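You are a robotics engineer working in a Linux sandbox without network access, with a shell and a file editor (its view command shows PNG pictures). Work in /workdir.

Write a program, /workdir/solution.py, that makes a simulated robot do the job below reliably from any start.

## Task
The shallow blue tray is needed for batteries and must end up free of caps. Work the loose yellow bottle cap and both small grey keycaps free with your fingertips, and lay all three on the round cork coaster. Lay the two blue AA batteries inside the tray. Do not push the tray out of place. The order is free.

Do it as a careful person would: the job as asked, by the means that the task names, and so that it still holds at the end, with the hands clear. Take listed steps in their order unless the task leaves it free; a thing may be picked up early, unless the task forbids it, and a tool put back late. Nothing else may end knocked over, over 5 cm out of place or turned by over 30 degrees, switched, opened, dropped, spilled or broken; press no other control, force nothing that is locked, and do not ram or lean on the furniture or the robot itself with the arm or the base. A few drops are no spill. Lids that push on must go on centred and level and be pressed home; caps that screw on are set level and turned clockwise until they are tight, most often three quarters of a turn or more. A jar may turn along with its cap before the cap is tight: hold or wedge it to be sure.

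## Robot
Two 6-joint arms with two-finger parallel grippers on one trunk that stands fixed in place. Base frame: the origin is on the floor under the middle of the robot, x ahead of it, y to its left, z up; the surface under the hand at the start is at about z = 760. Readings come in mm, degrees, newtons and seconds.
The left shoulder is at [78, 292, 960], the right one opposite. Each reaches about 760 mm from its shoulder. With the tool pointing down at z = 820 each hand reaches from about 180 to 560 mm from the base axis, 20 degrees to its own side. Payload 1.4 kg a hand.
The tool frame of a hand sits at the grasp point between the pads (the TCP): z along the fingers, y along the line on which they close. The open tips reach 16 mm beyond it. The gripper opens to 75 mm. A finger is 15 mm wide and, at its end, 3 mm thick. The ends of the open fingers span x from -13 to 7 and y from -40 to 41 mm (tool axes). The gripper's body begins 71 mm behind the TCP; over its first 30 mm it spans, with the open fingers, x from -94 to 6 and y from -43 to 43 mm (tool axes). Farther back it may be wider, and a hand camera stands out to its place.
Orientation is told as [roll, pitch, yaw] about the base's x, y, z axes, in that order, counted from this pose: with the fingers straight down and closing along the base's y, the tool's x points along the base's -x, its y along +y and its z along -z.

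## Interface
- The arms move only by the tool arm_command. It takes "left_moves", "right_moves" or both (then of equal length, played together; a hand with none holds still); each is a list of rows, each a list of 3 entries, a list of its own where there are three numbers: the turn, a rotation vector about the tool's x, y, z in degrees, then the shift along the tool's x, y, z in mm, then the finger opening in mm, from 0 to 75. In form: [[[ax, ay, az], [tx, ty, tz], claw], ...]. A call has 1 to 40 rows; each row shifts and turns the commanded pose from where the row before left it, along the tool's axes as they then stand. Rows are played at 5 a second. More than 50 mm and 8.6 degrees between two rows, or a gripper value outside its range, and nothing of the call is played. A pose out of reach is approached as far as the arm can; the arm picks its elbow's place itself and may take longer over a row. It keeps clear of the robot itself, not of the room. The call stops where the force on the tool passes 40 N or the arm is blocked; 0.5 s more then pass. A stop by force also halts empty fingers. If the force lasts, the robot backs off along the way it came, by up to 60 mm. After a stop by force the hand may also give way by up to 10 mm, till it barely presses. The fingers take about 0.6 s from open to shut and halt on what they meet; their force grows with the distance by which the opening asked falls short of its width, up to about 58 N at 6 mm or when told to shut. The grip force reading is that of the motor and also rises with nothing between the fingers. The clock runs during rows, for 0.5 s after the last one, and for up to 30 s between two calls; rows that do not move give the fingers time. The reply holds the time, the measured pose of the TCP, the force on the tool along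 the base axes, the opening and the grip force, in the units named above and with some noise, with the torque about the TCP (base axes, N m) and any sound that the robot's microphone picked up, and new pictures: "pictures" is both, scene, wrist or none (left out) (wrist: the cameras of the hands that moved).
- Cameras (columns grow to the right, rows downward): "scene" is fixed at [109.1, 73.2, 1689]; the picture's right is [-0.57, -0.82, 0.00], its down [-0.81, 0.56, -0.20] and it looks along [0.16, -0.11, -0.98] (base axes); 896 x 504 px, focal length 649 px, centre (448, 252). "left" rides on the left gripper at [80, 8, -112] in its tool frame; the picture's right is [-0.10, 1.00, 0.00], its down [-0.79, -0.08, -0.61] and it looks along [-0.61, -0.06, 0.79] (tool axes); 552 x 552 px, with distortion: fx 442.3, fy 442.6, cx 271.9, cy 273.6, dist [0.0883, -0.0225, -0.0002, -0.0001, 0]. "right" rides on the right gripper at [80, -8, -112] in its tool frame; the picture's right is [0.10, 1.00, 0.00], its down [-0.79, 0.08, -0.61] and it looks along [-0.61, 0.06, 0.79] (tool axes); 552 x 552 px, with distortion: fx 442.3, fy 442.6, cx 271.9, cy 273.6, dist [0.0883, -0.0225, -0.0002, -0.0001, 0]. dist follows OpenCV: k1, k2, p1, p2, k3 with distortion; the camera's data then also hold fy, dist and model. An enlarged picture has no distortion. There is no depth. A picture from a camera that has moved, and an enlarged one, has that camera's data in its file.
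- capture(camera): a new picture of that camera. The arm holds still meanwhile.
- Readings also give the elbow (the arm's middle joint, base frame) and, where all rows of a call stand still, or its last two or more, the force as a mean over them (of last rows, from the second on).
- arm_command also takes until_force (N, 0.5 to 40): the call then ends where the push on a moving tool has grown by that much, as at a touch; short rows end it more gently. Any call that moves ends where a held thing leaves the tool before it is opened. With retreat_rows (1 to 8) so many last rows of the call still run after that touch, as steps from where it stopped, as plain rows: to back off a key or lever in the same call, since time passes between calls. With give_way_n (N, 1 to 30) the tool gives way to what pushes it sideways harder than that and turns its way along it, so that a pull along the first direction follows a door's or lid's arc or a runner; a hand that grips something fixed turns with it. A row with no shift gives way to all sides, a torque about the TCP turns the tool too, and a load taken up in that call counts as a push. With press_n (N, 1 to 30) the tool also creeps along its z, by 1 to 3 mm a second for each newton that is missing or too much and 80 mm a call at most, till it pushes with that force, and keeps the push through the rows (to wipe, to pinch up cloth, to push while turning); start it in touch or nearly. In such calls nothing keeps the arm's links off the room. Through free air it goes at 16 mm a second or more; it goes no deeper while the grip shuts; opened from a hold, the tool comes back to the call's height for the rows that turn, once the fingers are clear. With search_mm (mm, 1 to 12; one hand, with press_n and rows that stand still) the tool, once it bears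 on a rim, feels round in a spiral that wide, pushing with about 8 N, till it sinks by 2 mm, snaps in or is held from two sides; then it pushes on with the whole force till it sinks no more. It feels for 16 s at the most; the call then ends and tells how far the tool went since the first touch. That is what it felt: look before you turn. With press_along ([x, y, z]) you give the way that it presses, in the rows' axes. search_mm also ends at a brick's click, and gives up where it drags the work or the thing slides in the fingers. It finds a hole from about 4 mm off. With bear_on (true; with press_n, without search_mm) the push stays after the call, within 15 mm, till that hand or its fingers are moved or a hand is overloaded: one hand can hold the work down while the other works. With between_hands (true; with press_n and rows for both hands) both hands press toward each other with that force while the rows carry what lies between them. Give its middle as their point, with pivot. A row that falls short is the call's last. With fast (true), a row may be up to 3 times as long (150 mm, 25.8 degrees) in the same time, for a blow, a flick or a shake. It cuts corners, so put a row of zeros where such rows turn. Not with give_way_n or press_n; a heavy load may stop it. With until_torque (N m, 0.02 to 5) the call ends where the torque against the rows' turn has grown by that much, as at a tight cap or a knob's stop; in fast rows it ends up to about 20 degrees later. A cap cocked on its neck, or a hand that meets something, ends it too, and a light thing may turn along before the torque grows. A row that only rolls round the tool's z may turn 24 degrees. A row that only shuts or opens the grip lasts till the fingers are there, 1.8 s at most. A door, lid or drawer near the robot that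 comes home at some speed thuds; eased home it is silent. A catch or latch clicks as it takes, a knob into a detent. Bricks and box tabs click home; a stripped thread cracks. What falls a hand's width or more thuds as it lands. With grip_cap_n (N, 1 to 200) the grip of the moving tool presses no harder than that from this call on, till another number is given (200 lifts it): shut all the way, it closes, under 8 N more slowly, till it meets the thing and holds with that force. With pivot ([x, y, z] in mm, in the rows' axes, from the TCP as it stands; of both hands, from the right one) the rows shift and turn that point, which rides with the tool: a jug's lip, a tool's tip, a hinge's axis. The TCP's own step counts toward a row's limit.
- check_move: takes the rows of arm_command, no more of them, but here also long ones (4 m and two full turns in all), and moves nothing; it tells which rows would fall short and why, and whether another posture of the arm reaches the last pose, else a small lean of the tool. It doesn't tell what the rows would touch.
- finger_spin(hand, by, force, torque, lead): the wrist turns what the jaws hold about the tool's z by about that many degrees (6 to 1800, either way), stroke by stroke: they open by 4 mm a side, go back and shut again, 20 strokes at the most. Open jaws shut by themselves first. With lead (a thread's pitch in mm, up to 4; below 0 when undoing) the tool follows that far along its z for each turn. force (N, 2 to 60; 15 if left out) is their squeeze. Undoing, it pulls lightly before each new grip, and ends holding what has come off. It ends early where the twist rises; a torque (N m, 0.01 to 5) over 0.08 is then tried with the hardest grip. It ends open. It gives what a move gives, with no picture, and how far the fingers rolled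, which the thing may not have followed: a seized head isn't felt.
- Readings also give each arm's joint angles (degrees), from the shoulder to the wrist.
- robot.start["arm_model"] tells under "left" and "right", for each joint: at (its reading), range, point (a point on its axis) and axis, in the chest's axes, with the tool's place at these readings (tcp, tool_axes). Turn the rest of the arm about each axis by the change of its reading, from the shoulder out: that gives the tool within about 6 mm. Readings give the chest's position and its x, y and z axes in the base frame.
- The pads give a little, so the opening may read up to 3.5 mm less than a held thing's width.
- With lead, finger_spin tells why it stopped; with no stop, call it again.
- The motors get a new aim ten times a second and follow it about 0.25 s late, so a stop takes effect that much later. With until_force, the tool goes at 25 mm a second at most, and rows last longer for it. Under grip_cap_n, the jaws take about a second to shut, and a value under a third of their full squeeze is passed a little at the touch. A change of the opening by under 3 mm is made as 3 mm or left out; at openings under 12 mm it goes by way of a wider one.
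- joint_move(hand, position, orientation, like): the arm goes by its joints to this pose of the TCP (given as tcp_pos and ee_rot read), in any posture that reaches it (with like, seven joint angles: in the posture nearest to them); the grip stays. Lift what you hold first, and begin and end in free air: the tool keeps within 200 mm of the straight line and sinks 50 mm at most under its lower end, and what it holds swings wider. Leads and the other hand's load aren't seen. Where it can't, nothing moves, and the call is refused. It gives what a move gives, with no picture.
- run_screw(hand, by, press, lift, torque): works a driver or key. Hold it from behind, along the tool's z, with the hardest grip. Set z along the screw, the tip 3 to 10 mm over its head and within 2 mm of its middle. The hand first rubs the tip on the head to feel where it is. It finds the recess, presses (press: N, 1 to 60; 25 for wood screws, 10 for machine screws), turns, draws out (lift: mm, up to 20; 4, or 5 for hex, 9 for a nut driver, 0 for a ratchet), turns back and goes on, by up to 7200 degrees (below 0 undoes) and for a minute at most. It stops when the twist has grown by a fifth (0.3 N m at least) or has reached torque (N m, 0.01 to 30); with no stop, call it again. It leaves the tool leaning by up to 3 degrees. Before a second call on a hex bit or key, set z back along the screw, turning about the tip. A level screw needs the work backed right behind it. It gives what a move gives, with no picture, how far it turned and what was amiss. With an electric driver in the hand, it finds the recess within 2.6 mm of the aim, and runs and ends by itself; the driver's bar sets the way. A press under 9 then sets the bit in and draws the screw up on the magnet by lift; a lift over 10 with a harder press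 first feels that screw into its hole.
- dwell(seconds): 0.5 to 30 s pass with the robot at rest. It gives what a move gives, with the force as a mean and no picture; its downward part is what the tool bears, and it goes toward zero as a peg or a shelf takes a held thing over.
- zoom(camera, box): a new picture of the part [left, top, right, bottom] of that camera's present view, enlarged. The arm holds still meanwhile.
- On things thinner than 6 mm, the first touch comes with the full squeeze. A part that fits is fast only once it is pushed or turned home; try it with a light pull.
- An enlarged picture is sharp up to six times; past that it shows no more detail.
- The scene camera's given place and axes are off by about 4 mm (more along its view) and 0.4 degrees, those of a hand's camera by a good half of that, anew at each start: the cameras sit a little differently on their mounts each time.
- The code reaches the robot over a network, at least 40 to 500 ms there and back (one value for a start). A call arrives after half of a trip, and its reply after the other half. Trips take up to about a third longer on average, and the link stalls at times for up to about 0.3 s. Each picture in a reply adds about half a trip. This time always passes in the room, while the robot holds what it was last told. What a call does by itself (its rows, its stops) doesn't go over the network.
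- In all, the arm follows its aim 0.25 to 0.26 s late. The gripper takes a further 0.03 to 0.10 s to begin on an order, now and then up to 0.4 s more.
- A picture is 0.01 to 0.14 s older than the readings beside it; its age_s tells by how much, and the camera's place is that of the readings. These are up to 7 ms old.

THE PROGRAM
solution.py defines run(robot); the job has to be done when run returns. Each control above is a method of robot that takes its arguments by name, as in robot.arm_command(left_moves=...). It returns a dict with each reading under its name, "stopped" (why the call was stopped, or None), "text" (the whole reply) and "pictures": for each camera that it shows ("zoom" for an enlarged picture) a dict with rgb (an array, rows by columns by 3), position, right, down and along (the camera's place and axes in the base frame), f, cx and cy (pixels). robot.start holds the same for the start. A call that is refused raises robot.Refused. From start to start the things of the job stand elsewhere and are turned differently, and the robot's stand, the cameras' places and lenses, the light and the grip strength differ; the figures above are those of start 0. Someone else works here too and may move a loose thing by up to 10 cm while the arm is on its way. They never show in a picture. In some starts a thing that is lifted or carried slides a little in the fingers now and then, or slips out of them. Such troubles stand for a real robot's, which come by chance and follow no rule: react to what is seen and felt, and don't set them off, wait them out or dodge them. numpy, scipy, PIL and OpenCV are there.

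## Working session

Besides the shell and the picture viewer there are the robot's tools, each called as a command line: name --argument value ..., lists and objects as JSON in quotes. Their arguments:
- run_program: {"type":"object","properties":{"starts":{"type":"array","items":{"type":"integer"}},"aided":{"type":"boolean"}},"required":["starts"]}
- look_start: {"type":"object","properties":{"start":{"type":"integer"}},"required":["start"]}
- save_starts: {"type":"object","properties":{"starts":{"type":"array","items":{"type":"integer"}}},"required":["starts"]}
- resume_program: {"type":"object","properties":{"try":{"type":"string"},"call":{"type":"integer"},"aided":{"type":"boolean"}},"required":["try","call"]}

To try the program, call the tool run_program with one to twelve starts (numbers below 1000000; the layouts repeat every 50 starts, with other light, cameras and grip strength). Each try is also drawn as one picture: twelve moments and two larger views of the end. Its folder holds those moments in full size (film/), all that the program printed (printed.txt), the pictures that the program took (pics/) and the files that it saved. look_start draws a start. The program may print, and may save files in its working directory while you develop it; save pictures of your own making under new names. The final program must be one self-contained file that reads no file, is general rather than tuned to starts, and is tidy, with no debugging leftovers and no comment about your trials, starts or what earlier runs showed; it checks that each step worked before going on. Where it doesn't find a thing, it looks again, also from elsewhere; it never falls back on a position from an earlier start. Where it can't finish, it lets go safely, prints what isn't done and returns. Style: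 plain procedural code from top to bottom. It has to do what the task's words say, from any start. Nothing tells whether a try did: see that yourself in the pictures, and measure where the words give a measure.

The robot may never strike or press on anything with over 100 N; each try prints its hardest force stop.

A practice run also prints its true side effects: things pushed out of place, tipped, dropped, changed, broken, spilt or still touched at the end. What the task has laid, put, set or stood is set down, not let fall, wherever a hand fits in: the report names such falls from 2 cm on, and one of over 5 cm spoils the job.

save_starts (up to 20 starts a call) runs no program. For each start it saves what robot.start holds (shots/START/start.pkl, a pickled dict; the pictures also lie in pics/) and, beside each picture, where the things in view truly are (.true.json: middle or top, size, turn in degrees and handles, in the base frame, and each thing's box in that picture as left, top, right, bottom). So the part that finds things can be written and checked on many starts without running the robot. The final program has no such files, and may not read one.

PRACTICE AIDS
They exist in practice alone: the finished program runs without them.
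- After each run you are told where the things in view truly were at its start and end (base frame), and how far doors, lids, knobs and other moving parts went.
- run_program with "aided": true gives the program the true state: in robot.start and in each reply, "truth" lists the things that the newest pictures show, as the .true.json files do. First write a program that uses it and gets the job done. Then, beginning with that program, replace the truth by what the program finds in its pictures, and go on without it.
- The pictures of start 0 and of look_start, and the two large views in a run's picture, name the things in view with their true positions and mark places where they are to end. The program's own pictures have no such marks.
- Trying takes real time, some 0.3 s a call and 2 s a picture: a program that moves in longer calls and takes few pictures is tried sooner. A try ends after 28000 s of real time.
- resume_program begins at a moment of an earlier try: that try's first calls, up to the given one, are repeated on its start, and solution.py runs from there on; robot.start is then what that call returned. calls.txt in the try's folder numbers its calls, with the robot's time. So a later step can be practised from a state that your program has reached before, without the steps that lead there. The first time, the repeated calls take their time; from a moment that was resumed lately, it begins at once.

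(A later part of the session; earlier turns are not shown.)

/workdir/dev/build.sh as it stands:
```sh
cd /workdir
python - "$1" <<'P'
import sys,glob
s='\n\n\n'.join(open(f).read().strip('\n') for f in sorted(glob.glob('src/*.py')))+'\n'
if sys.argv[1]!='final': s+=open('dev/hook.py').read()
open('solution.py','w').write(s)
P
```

run_program --starts '[218,219,220,221,222,223,224,225,226,227]'

```text
start 218: the program ran to its end; ended at 302 s after 185 calls; force stops 0; side effects: none; picture: runs/026_start218/film.png
truly, at the start (base frame, mm): lid middle [400.0, -75.0, 770.0], turned 180.0 degrees; coaster middle [311.0, 106.0, 763.0], turned 152.0 degrees; spare w keycap middle [415.0, -22.0, 768.0], turned 180.0 degrees; spare a keycap middle [385.0, -22.0, 768.0], turned 180.0 degrees; alkaline battery middle [401.0, -302.0, 767.0], turned 101.0 degrees; battery tray top [400.0, -50.0, 763.0], turned 180.0 degrees; alkaline battery middle [230.0, -234.0, 767.0], turned -50.0 degrees; battery tray middle [400.0, -50.0, 767.0], turned 180.0 degrees; teal memory stick middle [514.0, -160.0, 764.0], turned -108.0 degrees; remote dim key middle [532.0, -288.0, 771.0], slid to -0.0 (shut 0.0, open 2.0); remote colour key middle [545.0, -257.0, 771.0], slid to -0.0 (shut 0.0, open 2.0); light strip remote middle [540.0, -255.0, 765.0], turned 180.0 degrees; remote power key middle [557.0, -226.0, 771.0], slid to -0.0 (shut 0.0, open 2.0); orange memory stick middle [522.0, -123.0, 764.0], turned -76.0 degrees; mobile phone middle [565.0, -13.0, 764.0], turned -156.0 degrees; wireless charging pad middle [672.0, -200.0, 764.0], turned 180.0 degrees
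truly, at the end (base frame, mm): lid middle [298.0, 128.0, 772.0], turned -147.0 degrees; coaster middle [311.0, 106.0, 763.0], turned 152.0 degrees; spare w keycap middle [299.0, 86.0, 770.0], turned 141.0 degrees; spare a keycap middle [334.0, 107.0, 770.0], turned 140.0 degrees; alkaline battery middle [401.0, -72.0, 771.0], turned 180.0 degrees; battery tray top [400.0, -51.0, 763.0], turned -180.0 degrees; alkaline battery middle [402.0, -29.0, 771.0], turned 0.0 degrees; remote dim key middle [532.0, -288.0, 771.0], slid to -0.0 (shut 0.0, open 2.0); battery tray middle [400.0, -51.0, 767.0], turned -180.0 degrees; light strip remote middle [540.0, -255.0, 765.0], turned 180.0 degrees; remote colour key middle [545.0, -257.0, 771.0], slid to -0.0 (shut 0.0, open 2.0); teal memory stick middle [514.0, -160.0, 764.0], turned -108.0 degrees; remote power key middle [557.0, -226.0, 771.0], slid to -0.0 (shut 0.0, open 2.0); orange memory stick middle [522.0, -123.0, 764.0], turned -76.0 degrees
truly, parts that move: remote dim key slides from 0 (shut) to 2 (open) mm: -0 at the start, -0 to -0 on the way, -0 at the end; remote colour key slides from 0 (shut) to 2 (open) mm: -0 at the start, -0 to -0 on the way, -0 at the end; remote power key slides from 0 (shut) to 2 (open) mm: -0 at the start, -0 to -0 on the way, -0 at the end
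Done.

start 219: the program ran to its end; ended at 321 s after 187 calls; force stops 0; side effects: none; picture: runs/026_start219/film.png
truly, at the start (base frame, mm): lid middle [400.0, -25.0, 770.0], turned 180.0 degrees; coaster middle [405.0, 225.0, 763.0], turned -84.0 degrees; spare w keycap middle [415.0, 28.0, 768.0], turned 180.0 degrees; spare a keycap middle [385.0, 28.0, 768.0], turned 180.0 degrees; alkaline battery middle [279.0, -128.0, 767.0], turned -142.0 degrees; battery tray top [400.0, 0.0, 763.0], turned 180.0 degrees; alkaline battery middle [420.0, -183.0, 767.0], turned 88.0 degrees; battery tray middle [400.0, 0.0, 767.0], turned 180.0 degrees; teal memory stick middle [514.0, -110.0, 764.0], turned -108.0 degrees; remote dim key middle [532.0, -238.0, 771.0], slid to -0.0 (shut 0.0, open 2.0); remote colour key middle [545.0, -207.0, 771.0], slid to -0.0 (shut 0.0, open 2.0); light strip remote middle [540.0, -205.0, 765.0], turned 180.0 degrees; orange memory stick middle [522.0, -73.0, 764.0], turned -76.0 degrees; remote power key middle [557.0, -176.0, 771.0], slid to -0.0 (shut 0.0, open 2.0); mobile phone middle [565.0, 37.0, 764.0], turned -156.0 degrees; wireless charging pad middle [672.0, -150.0, 764.0], turned 180.0 degrees
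truly, at the end (base frame, mm): lid middle [414.0, 247.0, 772.0], turned -101.0 degrees; coaster middle [405.0, 225.0, 763.0], turned -84.0 degrees; spare w keycap middle [380.0, 226.0, 770.0], turned -176.0 degrees; spare a keycap middle [418.0, 204.0, 770.0], turned 169.0 degrees; alkaline battery middle [398.0, -23.0, 771.0], turned 180.0 degrees; battery tray top [400.0, 0.0, 763.0], turned 180.0 degrees; alkaline battery middle [397.0, 23.0, 771.0], turned 180.0 degrees; remote dim key middle [532.0, -238.0, 771.0], slid to -0.0 (shut 0.0, open 2.0); light strip remote middle [540.0, -205.0, 765.0], turned 180.0 degrees; remote colour key middle [545.0, -207.0, 771.0], slid to -0.0 (shut 0.0, open 2.0); battery tray middle [400.0, 0.0, 767.0], turned 180.0 degrees; teal memory stick middle [514.0, -110.0, 764.0], turned -108.0 degrees; remote power key middle [557.0, -176.0, 771.0], slid to -0.0 (shut 0.0, open 2.0); spare drive middle [559.0, -493.0, 763.0], turned 22.0 degrees; orange memory stick middle [522.0, -73.0, 764.0], turned -76.0 degrees
truly, parts that move: remote dim key slides from 0 (shut) to 2 (open) mm: -0 at the start, -0 to -0 on the way, -0 at the end; remote colour key slides from 0 (shut) to 2 (open) mm: -0 at the start, -0 to -0 on the way, -0 at the end; remote power key slides from 0 (shut) to 2 (open) mm: -0 at the start, -0 to -0 on the way, -0 at the end
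Done.

start 220: the program ran to its end; ended at 285 s after 226 calls; force stops 0; side effects: none; picture: runs/026_start220/film.png
truly, at the start (base frame, mm): lid middle [400.0, -25.0, 770.0], turned 180.0 degrees; coaster middle [363.0, 226.0, 763.0], turned -78.0 degrees; spare w keycap middle [415.0, 28.0, 768.0], turned 180.0 degrees; spare a keycap middle [385.0, 28.0, 768.0], turned 180.0 degrees; alkaline battery middle [300.0, -76.0, 767.0], turned 66.0 degrees; battery tray top [400.0, 0.0, 763.0], turned 180.0 degrees; alkaline battery middle [221.0, -71.0, 767.0], turned -82.0 degrees; battery tray middle [400.0, 0.0, 767.0], turned 180.0 degrees; teal memory stick middle [514.0, -110.0, 764.0], turned -108.0 degrees; orange memory stick middle [522.0, -73.0, 764.0], turned -76.0 degrees; remote dim key middle [532.0, -238.0, 771.0], slid to -0.0 (shut 0.0, open 2.0); light strip remote middle [540.0, -205.0, 765.0], turned 180.0 degrees; remote colour key middle [545.0, -207.0, 771.0], slid to -0.0 (shut 0.0, open 2.0); remote power key middle [557.0, -176.0, 771.0], slid to -0.0 (shut 0.0, open 2.0); mobile phone middle [565.0, 37.0, 764.0], turned -156.0 degrees; microfibre cloth middle [643.0, 345.0, 763.0], its own corners [[749.0, 480.0, 763.0], [511.0, 451.0, 763.0], [536.0, 210.0, 764.0], [779.0, 238.0, 764.0]], 100% lying open
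truly, at the end (base frame, mm): lid middle [348.0, 247.0, 772.0], turned -104.0 degrees; coaster middle [363.0, 226.0, 763.0], turned -78.0 degrees; spare w keycap middle [351.0, 207.0, 770.0], turned 179.0 degrees; spare a keycap middle [384.0, 229.0, 770.0], turned 168.0 degrees; alkaline battery middle [399.0, 19.0, 771.0], turned 0.0 degrees; alkaline battery middle [400.0, -17.0, 771.0], turned 180.0 degrees; remote dim key middle [532.0, -238.0, 771.0], slid to -0.0 (shut 0.0, open 2.0); remote colour key middle [545.0, -207.0, 771.0], slid to -0.0 (shut 0.0, open 2.0); light strip remote middle [540.0, -205.0, 765.0], turned 180.0 degrees; remote power key middle [557.0, -176.0, 771.0], slid to -0.0 (shut 0.0, open 2.0); battery tray middle [400.0, 0.0, 767.0], turned 180.0 degrees; orange memory stick middle [522.0, -73.0, 764.0], turned -76.0 degrees; spare drive middle [559.0, -493.0, 763.0], turned 22.0 degrees
truly, parts that move: remote dim key slides from 0 (shut) to 2 (open) mm: -0 at the start, -0 to -0 on the way, -0 at the end; remote colour key slides from 0 (shut) to 2 (open) mm: -0 at the start, -0 to -0 on the way, -0 at the end; remote power key slides from 0 (shut) to 2 (open) mm: -0 at the start, -0 to -0 on the way, -0 at the end
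Done.

start 221: the program ran to its end; ended at 294 s after 159 calls; force stops 0; side effects: none; picture: runs/026_start221/film.png
truly, at the start (base frame, mm): lid middle [450.0, 25.0, 770.0], turned 180.0 degrees; coaster middle [466.0, 252.0, 763.0], turned -87.0 degrees; spare w keycap middle [465.0, 78.0, 768.0], turned 180.0 degrees; spare a keycap middle [435.0, 78.0, 768.0], turned 180.0 degrees; alkaline battery middle [374.0, -119.0, 767.0], turned -59.0 degrees; battery tray top [450.0, 50.0, 763.0], turned 180.0 degrees; alkaline battery middle [482.0, -121.0, 767.0], turned 73.0 degrees; battery tray middle [450.0, 50.0, 767.0], turned 180.0 degrees; teal memory stick middle [564.0, -60.0, 764.0], turned -108.0 degrees; remote dim key middle [582.0, -188.0, 771.0], slid to -0.0 (shut 0.0, open 2.0); light strip remote middle [590.0, -155.0, 765.0], turned 180.0 degrees; remote colour key middle [595.0, -157.0, 771.0], slid to -0.0 (shut 0.0, open 2.0); remote power key middle [607.0, -127.0, 771.0], slid to -0.0 (shut 0.0, open 2.0); orange memory stick middle [572.0, -23.0, 764.0], turned -76.0 degrees; mobile phone middle [615.0, 87.0, 764.0], turned -156.0 degrees; wireless charging pad middle [722.0, -100.0, 764.0], turned 180.0 degrees
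truly, at the end (base frame, mm): lid middle [476.0, 273.0, 772.0], turned -96.0 degrees; coaster middle [466.0, 252.0, 763.0], turned -87.0 degrees; spare w keycap middle [479.0, 234.0, 770.0], turned 175.0 degrees; spare a keycap middle [442.0, 253.0, 770.0], turned -171.0 degrees; alkaline battery middle [451.0, 31.0, 771.0], turned 0.0 degrees; battery tray top [450.0, 50.0, 763.0], turned 180.0 degrees; alkaline battery middle [447.0, 68.0, 771.0], turned 1.0 degrees; battery tray middle [450.0, 50.0, 767.0], turned 180.0 degrees; remote dim key middle [582.0, -188.0, 771.0], slid to -0.0 (shut 0.0, open 2.0); light strip remote middle [590.0, -155.0, 765.0], turned 180.0 degrees; remote colour key middle [595.0, -157.0, 771.0], slid to -0.0 (shut 0.0, open 2.0)
truly, parts that move: remote dim key slides from 0 (shut) to 2 (open) mm: -0 at the start, -0 to -0 on the way, -0 at the end; remote colour key slides from 0 (shut) to 2 (open) mm: -0 at the start, -0 to -0 on the way, -0 at the end; remote power key slides from 0 (shut) to 2 (open) mm: -0 at the start, -0 to -0 on the way, -0 at the end
Done.

start 222: the program ran to its end; ended at 278 s after 172 calls; force stops 0; side effects: none; picture: runs/026_start222/film.png
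truly, at the start (base frame, mm): lid middle [450.0, 25.0, 770.0], turned 180.0 degrees; coaster middle [363.0, 294.0, 763.0], turned 129.0 degrees; spare w keycap middle [465.0, 78.0, 768.0], turned 180.0 degrees; spare a keycap middle [435.0, 78.0, 768.0], turned 180.0 degrees; alkaline battery middle [478.0, -152.0, 767.0], turned -38.0 degrees; battery tray top [450.0, 50.0, 763.0], turned 180.0 degrees; alkaline battery middle [267.0, -67.0, 767.0], turned -142.0 degrees; battery tray middle [450.0, 50.0, 767.0], turned 180.0 degrees; teal memory stick middle [564.0, -60.0, 764.0], turned -108.0 degrees; orange memory stick middle [572.0, -23.0, 764.0], turned -76.0 degrees; remote dim key middle [582.0, -188.0, 771.0], slid to -0.0 (shut 0.0, open 2.0); mobile phone middle [615.0, 87.0, 764.0], turned -156.0 degrees; light strip remote middle [590.0, -155.0, 765.0], turned 180.0 degrees; remote colour key middle [595.0, -157.0, 771.0], slid to -0.0 (shut 0.0, open 2.0); remote power key middle [607.0, -127.0, 771.0], slid to -0.0 (shut 0.0, open 2.0); microfibre cloth middle [693.0, 395.0, 763.0], its own corners [[799.0, 530.0, 763.0], [561.0, 501.0, 763.0], [586.0, 260.0, 764.0], [829.0, 288.0, 764.0]], 100% lying open
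truly, at the end (base frame, mm): lid middle [349.0, 315.0, 772.0], turned -90.0 degrees; coaster middle [363.0, 294.0, 763.0], turned 129.0 degrees; spare w keycap middle [383.0, 296.0, 770.0], turned 179.0 degrees; spare a keycap middle [350.0, 274.0, 770.0], turned 180.0 degrees; alkaline battery middle [452.0, 71.0, 771.0], turned 0.0 degrees; battery tray top [450.0, 50.0, 763.0], turned 180.0 degrees; alkaline battery middle [452.0, 24.0, 771.0], turned -180.0 degrees; battery tray middle [450.0, 50.0, 767.0], turned 180.0 degrees; remote dim key middle [582.0, -188.0, 771.0], slid to -0.0 (shut 0.0, open 2.0); light strip remote middle [590.0, -155.0, 765.0], turned 180.0 degrees
truly, parts that move: remote dim key slides from 0 (shut) to 2 (open) mm: -0 at the start, -0 to -0 on the way, -0 at the end; remote colour key slides from 0 (shut) to 2 (open) mm: -0 at the start, -0 to -0 on the way, -0 at the end; remote power key slides from 0 (shut) to 2 (open) mm: -0 at the start, -0 to -0 on the way, -0 at the end
Done.

start 223: the program ran to its end; ended at 311 s after 180 calls; force stops 0; side effects: none; picture: runs/026_start223/film.png
truly, at the start (base frame, mm): lid middle [500.0, -75.0, 770.0], turned 180.0 degrees; coaster middle [355.0, 93.0, 763.0], turned -7.0 degrees; spare w keycap middle [515.0, -22.0, 768.0], turned 180.0 degrees; spare a keycap middle [485.0, -22.0, 768.0], turned 180.0 degrees; alkaline battery middle [545.0, -184.0, 767.0], turned -147.0 degrees; battery tray top [500.0, -50.0, 763.0], turned 180.0 degrees; alkaline battery middle [437.0, -191.0, 767.0], turned 135.0 degrees; battery tray middle [500.0, -50.0, 767.0], turned 180.0 degrees; teal memory stick middle [614.0, -160.0, 764.0], turned -108.0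 degrees; remote dim key middle [632.0, -288.0, 771.0], slid to -0.0 (shut 0.0, open 2.0); light strip remote middle [640.0, -255.0, 765.0], turned 180.0 degrees; remote colour key middle [645.0, -257.0, 771.0], slid to -0.0 (shut 0.0, open 2.0); orange memory stick middle [622.0, -123.0, 764.0], turned -76.0 degrees; remote power key middle [657.0, -227.0, 771.0], slid to -0.0 (shut 0.0, open 2.0)
truly, at the end (base frame, mm): lid middle [346.0, 114.0, 772.0], turned -144.0 degrees; coaster middle [355.0, 93.0, 763.0], turned -7.0 degrees; spare w keycap middle [377.0, 94.0, 770.0], turned -123.0 degrees; spare a keycap middle [344.0, 73.0, 770.0], turned 143.0 degrees; alkaline battery middle [500.0, -26.0, 771.0], turned -179.0 degrees; battery tray top [499.0, -50.0, 763.0], turned 180.0 degrees; alkaline battery middle [496.0, -77.0, 771.0], turned -180.0 degrees; battery tray middle [499.0, -50.0, 767.0], turned 180.0 degrees
truly, parts that move: remote dim key slides from 0 (shut) to 2 (open) mm: -0 at the start, -0 to -0 on the way, -0 at the end; remote colour key slides from 0 (shut) to 2 (open) mm: -0 at the start, -0 to -0 on the way, -0 at the end; remote power key slides from 0 (shut) to 2 (open) mm: -0 at the start, -0 to -0 on the way, -0 at the end
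Done.

start 224: the program ran to its end; ended at 280 s after 176 calls; force stops 0; side effects: none; picture: runs/026_start224/film.png
truly, at the start (base frame, mm): lid middle [400.0, 25.0, 770.0], turned 180.0 degrees; coaster middle [346.0, 291.0, 763.0], turned -80.0 degrees; spare w keycap middle [415.0, 78.0, 768.0], turned 180.0 degrees; spare a keycap middle [385.0, 78.0, 768.0], turned 180.0 degrees; alkaline battery middle [409.0, -139.0, 767.0], turned 84.0 degrees; battery tray top [400.0, 50.0, 763.0], turned 180.0 degrees; alkaline battery middle [315.0, -160.0, 767.0], turned 155.0 degrees; battery tray middle [400.0, 50.0, 767.0], turned 180.0 degrees; teal memory stick middle [514.0, -60.0, 764.0], turned -108.0 degrees; orange memory stick middle [522.0, -23.0, 764.0], turned -76.0 degrees; light strip remote middle [540.0, -155.0, 765.0], turned 180.0 degrees; remote colour key middle [545.0, -157.0, 771.0], slid to -0.0 (shut 0.0, open 2.0); mobile phone middle [565.0, 87.0, 764.0], turned -156.0 degrees; remote power key middle [557.0, -126.0, 771.0], slid to -0.0 (shut 0.0, open 2.0)
truly, at the end (base frame, mm): lid middle [336.0, 312.0, 772.0], turned -91.0 degrees; coaster middle [346.0, 291.0, 763.0], turned -80.0 degrees; spare w keycap middle [333.0, 272.0, 770.0], turned -180.0 degrees; spare a keycap middle [368.0, 292.0, 770.0], turned 179.0 degrees; alkaline battery middle [401.0, 31.0, 771.0], turned 0.0 degrees; battery tray top [400.0, 54.0, 763.0], turned 180.0 degrees; alkaline battery middle [398.0, 66.0, 771.0], turned 180.0 degrees; battery tray middle [400.0, 54.0, 767.0], turned 180.0 degrees; remote dim key middle [532.0, -188.0, 771.0], slid to -0.0 (shut 0.0, open 2.0); remote colour key middle [545.0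, -157.0, 771.0], slid to -0.0 (shut 0.0, open 2.0); light strip remote middle [540.0, -155.0, 765.0], turned 180.0 degrees; spare drive middle [559.0, -443.0, 763.0], turned 22.0 degrees; teal memory stick middle [514.0, -60.0, 764.0], turned -108.0 degrees
truly, parts that move: remote colour key slides from 0 (shut) to 2 (open) mm: -0 at the start, -0 to -0 on the way, -0 at the end; remote power key slides from 0 (shut) to 2 (open) mm: -0 at the start, -0 to -0 on the way, -0 at the end; remote dim key slides from 0 (shut) to 2 (open) mm: -0 at the start, -0 to -0 on the way, -0 at the end
Done.

start 225: the program ran to its end; ended at 273 s after 184 calls; force stops 0; side effects: none; picture: runs/026_start225/film.png
truly, at the start (base frame, mm): lid middle [450.0, -75.0, 770.0], turned 180.0 degrees; coaster middle [323.0, 122.0, 763.0], turned 99.0 degrees; spare w keycap middle [465.0, -22.0, 768.0], turned 180.0 degrees; spare a keycap middle [435.0, -22.0, 768.0], turned 180.0 degrees; alkaline battery middle [461.0, -195.0, 767.0], turned -51.0 degrees; battery tray top [450.0, -50.0, 763.0], turned 180.0 degrees; alkaline battery middle [384.0, -259.0, 767.0], turned -5.0 degrees; battery tray middle [450.0, -50.0, 767.0], turned 180.0 degrees; teal memory stick middle [564.0, -160.0, 764.0], turned -108.0 degrees; remote dim key middle [582.0, -288.0, 771.0], slid to -0.0 (shut 0.0, open 2.0); light strip remote middle [590.0, -255.0, 765.0], turned 180.0 degrees; remote colour key middle [595.0, -257.0, 771.0], slid to -0.0 (shut 0.0, open 2.0); orange memory stick middle [572.0, -123.0, 764.0], turned -76.0 degrees; remote power key middle [607.0, -227.0, 771.0], slid to -0.0 (shut 0.0, open 2.0); mobile phone middle [615.0, -13.0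, 764.0], turned -156.0 degrees; wireless charging pad middle [722.0, -200.0, 764.0], turned 180.0 degrees
truly, at the end (base frame, mm): lid middle [314.0, 142.0, 772.0], turned -133.0 degrees; coaster middle [323.0, 122.0, 763.0], turned 99.0 degrees; spare w keycap middle [312.0, 102.0, 770.0], turned 146.0 degrees; spare a keycap middle [345.0, 122.0, 770.0], turned 147.0 degrees; alkaline battery middle [450.0, -29.0, 771.0], turned 0.0 degrees; battery tray top [450.0, -50.0, 763.0], turned 180.0 degrees; alkaline battery middle [449.0, -72.0, 771.0], turned 0.0 degrees; battery tray middle [450.0, -50.0, 767.0], turned 180.0 degrees; remote dim key middle [582.0, -288.0, 771.0], slid to -0.0 (shut 0.0, open 2.0); light strip remote middle [590.0, -255.0, 765.0], turned 180.0 degrees; remote colour key middle [595.0, -257.0, 771.0], slid to -0.0 (shut 0.0, open 2.0); teal memory stick middle [564.0, -160.0, 764.0], turned -108.0 degrees; remote power key middle [607.0, -227.0, 771.0], slid to -0.0 (shut 0.0, open 2.0); orange memory stick middle [572.0, -123.0, 764.0], turned -76.0 degrees
truly, parts that move: remote dim key slides from 0 (shut) to 2 (open) mm: -0 at the start, -0 to -0 on the way, -0 at the end; remote colour key slides from 0 (shut) to 2 (open) mm: -0 at the start, -0 to -0 on the way, -0 at the end; remote power key slides from 0 (shut) to 2 (open) mm: -0 at the start, -0 to -0 on the way, -0 at the end
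Done.

start 226: the program ran to its end; ended at 298 s after 161 calls; force stops 0; side effects: none; picture: runs/026_start226/film.png
truly, at the start (base frame, mm): lid middle [400.0, 25.0, 770.0], turned 180.0 degrees; coaster middle [407.0, 190.0, 763.0], turned 81.0 degrees; spare w keycap middle [415.0, 78.0, 768.0], turned 180.0 degrees; spare a keycap middle [385.0, 78.0, 768.0], turned 180.0 degrees; alkaline battery middle [419.0, -91.0, 767.0], turned 169.0 degrees; battery tray top [400.0, 50.0, 763.0], turned 180.0 degrees; alkaline battery middle [375.0, -205.0, 767.0], turned 39.0 degrees; remote dim key middle [532.0, -188.0, 771.0], slid to -0.0 (shut 0.0, open 2.0); remote colour key middle [545.0, -157.0, 771.0], slid to -0.0 (shut 0.0, open 2.0); light strip remote middle [540.0, -155.0, 765.0], turned 180.0 degrees; teal memory stick middle [514.0, -60.0, 764.0], turned -108.0 degrees; remote power key middle [557.0, -126.0, 771.0], slid to -0.0 (shut 0.0, open 2.0); battery tray middle [400.0, 50.0, 767.0], turned 180.0 degrees; orange memory stick middle [522.0, -23.0, 764.0], turned -76.0 degrees; mobile phone middle [565.0, 87.0, 764.0], turned -156.0 degrees; wireless charging pad middle [672.0, -100.0, 764.0], turned 180.0 degrees
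truly, at the end (base frame, mm): lid middle [418.0, 210.0, 772.0], turned -107.0 degrees; coaster middle [407.0, 190.0, 763.0], turned 81.0 degrees; spare w keycap middle [418.0, 170.0, 770.0], turned 178.0 degrees; spare a keycap middle [393.0, 170.0, 770.0], turned 162.0 degrees; alkaline battery middle [401.0, 69.0, 771.0], turned -180.0 degrees; battery tray top [400.0, 50.0, 763.0], turned 180.0 degrees; alkaline battery middle [399.0, 26.0, 771.0], turned 0.0 degrees; battery tray middle [400.0, 50.0, 767.0], turned 180.0 degrees; remote dim key middle [532.0, -188.0, 771.0], slid to -0.0 (shut 0.0, open 2.0); remote colour key middle [545.0, -157.0, 771.0], slid to -0.0 (shut 0.0, open 2.0); light strip remote middle [540.0, -155.0, 765.0], turned 180.0 degrees; spare drive middle [559.0, -443.0, 763.0], turned 22.0 degrees; remote power key middle [557.0, -126.0, 771.0], slid to -0.0 (shut 0.0, open 2.0); teal memory stick middle [514.0, -60.0, 764.0], turned -108.0 degrees; mobile phone middle [565.0, 87.0, 764.0], turned -156.0 degrees
truly, parts that move: remote dim key slides from 0 (shut) to 2 (open) mm: -0 at the start, -0 to -0 on the way, -0 at the end; remote colour key slides from 0 (shut) to 2 (open) mm: -0 at the start, -0 to -0 on the way, -0 at the end; remote power key slides from 0 (shut) to 2 (open) mm: -0 at the start, -0 to -0 on the way, -0 at the end
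Done.

start 227: the program ran to its end; ended at 308 s after 161 calls; force stops 0; side effects: none; picture: runs/026_start227/film.png
truly, at the start (base frame, mm): lid middle [450.0, -75.0, 770.0], turned 180.0 degrees; coaster middle [391.0, 118.0, 763.0], turned -48.0 degrees; spare w keycap middle [465.0, -22.0, 768.0], turned 180.0 degrees; spare a keycap middle [435.0, -22.0, 768.0], turned 180.0 degrees; alkaline battery middle [487.0, -251.0, 767.0], turned -58.0 degrees; battery tray top [450.0, -50.0, 763.0], turned 180.0 degrees; alkaline battery middle [457.0, -187.0, 767.0], turned -137.0 degrees; battery tray middle [450.0, -50.0, 767.0], turned 180.0 degrees; teal memory stick middle [564.0, -160.0, 764.0], turned -108.0 degrees; orange memory stick middle [572.0, -123.0, 764.0], turned -76.0 degrees; mobile phone middle [615.0, -13.0, 764.0], turned -156.0 degrees; remote dim key middle [582.0, -288.0, 771.0], slid to -0.0 (shut 0.0, open 2.0); light strip remote middle [590.0, -255.0, 765.0], turned 180.0 degrees; remote colour key middle [595.0, -257.0, 771.0], slid to -0.0 (shut 0.0, open 2.0); remote power key middle [607.0, -227.0, 771.0], slid to -0.0 (shut 0.0, open 2.0)
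truly, at the end (base frame, mm): lid middle [376.0, 142.0, 772.0], turned -120.0 degrees; coaster middle [391.0, 118.0, 763.0], turned -48.0 degrees; spare w keycap middle [413.0, 121.0, 770.0], turned 150.0 degrees; spare a keycap middle [378.0, 99.0, 770.0], turned 150.0 degrees; alkaline battery middle [454.0, -25.0, 771.0], turned 0.0 degrees; battery tray top [450.0, -50.0, 763.0], turned 180.0 degrees; alkaline battery middle [450.0, -68.0, 771.0], turned -180.0 degrees; battery tray middle [450.0, -50.0, 767.0], turned 180.0 degrees; remote dim key middle [582.0, -288.0, 771.0], slid to -0.0 (shut 0.0, open 2.0); light strip remote middle [590.0, -255.0, 765.0], turned 180.0 degrees; remote colour key middle [595.0, -257.0, 771.0], slid to -0.0 (shut 0.0, open 2.0); teal memory stick middle [564.0, -160.0, 764.0], turned -108.0 degrees; remote power key middle [607.0, -227.0, 771.0], slid to -0.0 (shut 0.0, open 2.0); orange memory stick middle [572.0, -123.0, 764.0], turned -76.0 degrees
truly, parts that move: remote dim key slides from 0 (shut) to 2 (open) mm: -0 at the start, -0 to -0 on the way, -0 at the end; remote colour key slides from 0 (shut) to 2 (open) mm: -0 at the start, -0 to -0 on the way, -0 at the end; remote power key slides from 0 (shut) to 2 (open) mm: -0 at the start, -0 to -0 on the way, -0 at the end
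Done.
```

View /workdir/runs/026_start224/film.png

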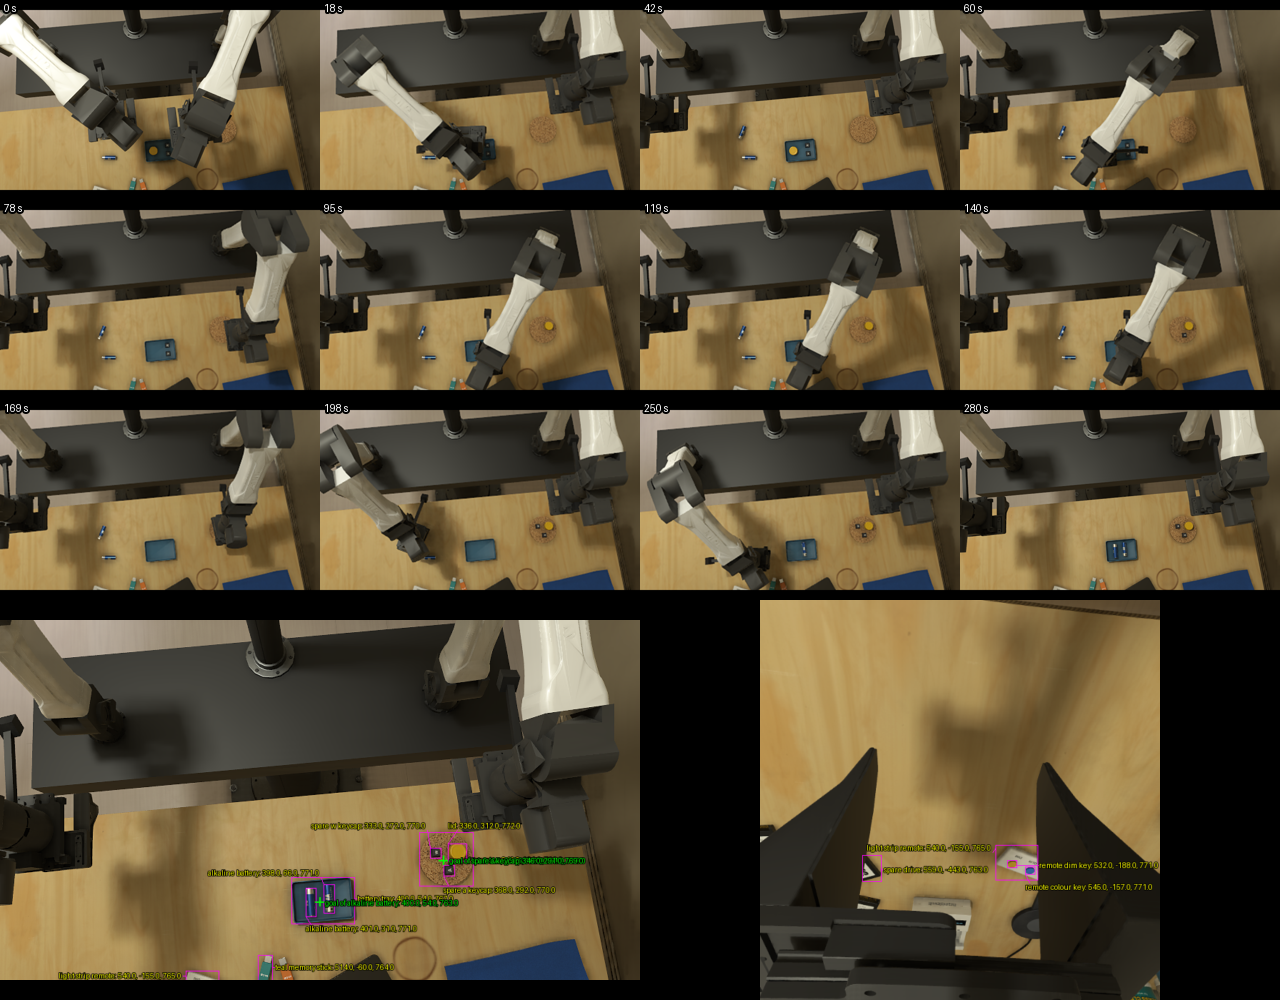

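```bash
cd /workdir && ls runs/026_start224 runs/026_start224/pics | head -80; head -c 1500 runs/026_start224/calls.txt; cat dev/sm.py
```

```text
runs/026_start224:
calls.txt
film
film.png
pics
printed.txt
solution.py

runs/026_start224/pics:
000_left.json
000_left.png
000_right.json
000_right.png
000_scene.json
000_scene.png
003_scene.json
003_scene.png
005_left.json
005_left.png
009_right.json
009_right.png
012_right.json
012_right.png
014_right.json
014_right.png
019_left.json
019_left.png
021_left.json
021_left.png
024_left.json
024_left.png
026_scene.json
026_scene.png
028_left.json
028_left.png
030_scene.json
030_scene.png
033_right.json
033_right.png
038_left.json
038_left.png
042_left.json
042_left.png
055_left.json
055_left.png
068_left.json
068_left.png
071_left.json
071_left.png
074_left.json
074_left.png
090_left.json
090_left.png
101_left.json
101_left.png
108_left.json
108_left.png
112_left.json
112_left.png
124_left.json
124_left.png
136_left.json
136_left.png
146_right.json
146_right.png
150_right.json
150_right.png
163_right.json
163_right.png
174_right.json
174_right.png
176_right.json
176_right.png
180_right.json
180_right.png
193_right.json
193_right.png
203_right.json
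203_right.png
206_left.json
1 1.9 s arm_command
2 4.0 s arm_command
3 4.2 s capture
4 7.4 s arm_command
5 8.3 s arm_command
6 11.2 s arm_command
7 14.1 s arm_command
8 15.0 s arm_command
9 17.7 s arm_command
10 18.6 s arm_command
11 22.4 s arm_command
12 23.3 s arm_command
13 26.8 s arm_command
14 29.1 s arm_command
15 30.0 s arm_command
16 32.6 s arm_command
17 33.5 s arm_command
18 37.4 s arm_command
19 38.3 s arm_command
20 42.2 s arm_command
21 42.4 s capture
22 44.1 s arm_command
23 45.1 s arm_command
24 46.9 s arm_command
25 47.1 s capture
26 47.9 s check_move
27 49.8 s arm_command
28 50.7 s arm_command
29 51.7 s check_move
30 53.6 s arm_command
31 57.1 s arm_command
32 58.0 s arm_command
33 60.0 s arm_command
34 61.5 s arm_command
35 62.5 s arm_command
36 64.4 s arm_command
37 65.7 s arm_command
38 66.8 s arm_command
39 68.0 s arm_command
40 69.1 s arm_command
41 72.4 s arm_command
42 74.3 s arm_command
43 74.6 s check_move
44 78.1 s arm_command
45 79.0 s arm_command
46 79.5 s check_move
47 81.0 s arm_command
48 82.1 s arm_command
49 83.2 s arm_command
50 84.3 s arm_command
51 85.4 s arm_command
52 88.3 s arm_command
53 90.0 s arm_command
54 90.2 s check_move
55 91.6 s arm_command
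56 92.4 s arm_command
57 95.2 s arm_command
58 96.1 s arm_command
59 98.2 s arm_command
60 99.7 s arm_command
61 100.6 s arm_command
62 102.2 s arm_command
63 103.4 s arm_command
64 104.5 s arm_command
65 105.6 s arm_command
66 106.7 s arm_command
67 109.9 s arm_command
68 112.6 s arm_command
69 113.8 s arm_command
70 1import sys,glob,re,pickle,numpy as np
for run in [r for a in sys.argv[1:] for r in sorted(glob.glob('/workdir/runs/'+a))]:
    o=[];v=0;w=None
    for l in open(run+'/dev.txt'):
        if l.startswith(' V'): v=int(l.split()[0][1:])
        elif l.startswith('> take'): p=l.split();o.append(f"| {p[2][:3]}{p[3][0]}{p[7]}")
        elif l.startswith('< take False'): o.append(f'X@{v}')
        elif l.startswith('< lay False'): o.append(f'LAYX@{v}')
        elif ' move ' in l: w=l.split()[-1]
        elif l.startswith('  fingers'): p=l.split();o.append(('g' if p[1]=='0.0' else 'r')+f"{p[3] if p[1]=='0.0' else w}/{p[-1]}")
        elif l.startswith('> inspect'): o.append('i')
        elif l.startswith('> leads') and v>10: o.append('L'+l.split()[2][:3])
        elif '!!' in l: o.append(f'STOP@{v}({l[5:60].strip()})')
        elif 'Traceback' in l: o.append('CRASH')
        elif l.startswith('   sound'): o.append('SOUND')
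    last={};mv=[];seen={}
    for k,l in enumerate([l for l in pickle.load(open(run+'/log.pkl','rb')) if l[0]=='view']):
        for t in l[3] or []:
            if t['name'] in('lid','spare w keycap','spare a keycap','alkaline battery') and 'centre' in t and t['centre'][2]<775:
                c=np.array(t['centre']);S=seen.setdefault(t['name'].replace('spare ','').replace('alkaline ','')[:3],[])
                if all(np.abs(c-p).max()>2.5 for _,p in S): S.append((k,c))
            if t['name'] in('battery tray','coaster') and 'centre' in t:
                c=np.array([*t['centre'][:2],t['yaw']]);n=t['name'][-4:]
                if n in last:
                    d=c-last[n];d[2]=(d[2]+90)%180-90
                    if np.abs(d).max()>1: mv.append(f"{n}@{k}{d.astype(int).tolist()}")
                last[n]=c
    mv+=[f"\n    {n}: "+' '.join(f'@{k}{c.astype(int).tolist()}'.replace(' ','') for k,c in S) for n,S in seen.items() if len(S)>(4 if n=='bat' else 2)]
    if '-q' in sys.argv: o=[]
    print(run.split('/')[-1].replace('_start',':'),f'V{v}',*o,*mv)
```

```bash
cd /workdir && bash dev/build.sh dev
```

```text
(no output)
```

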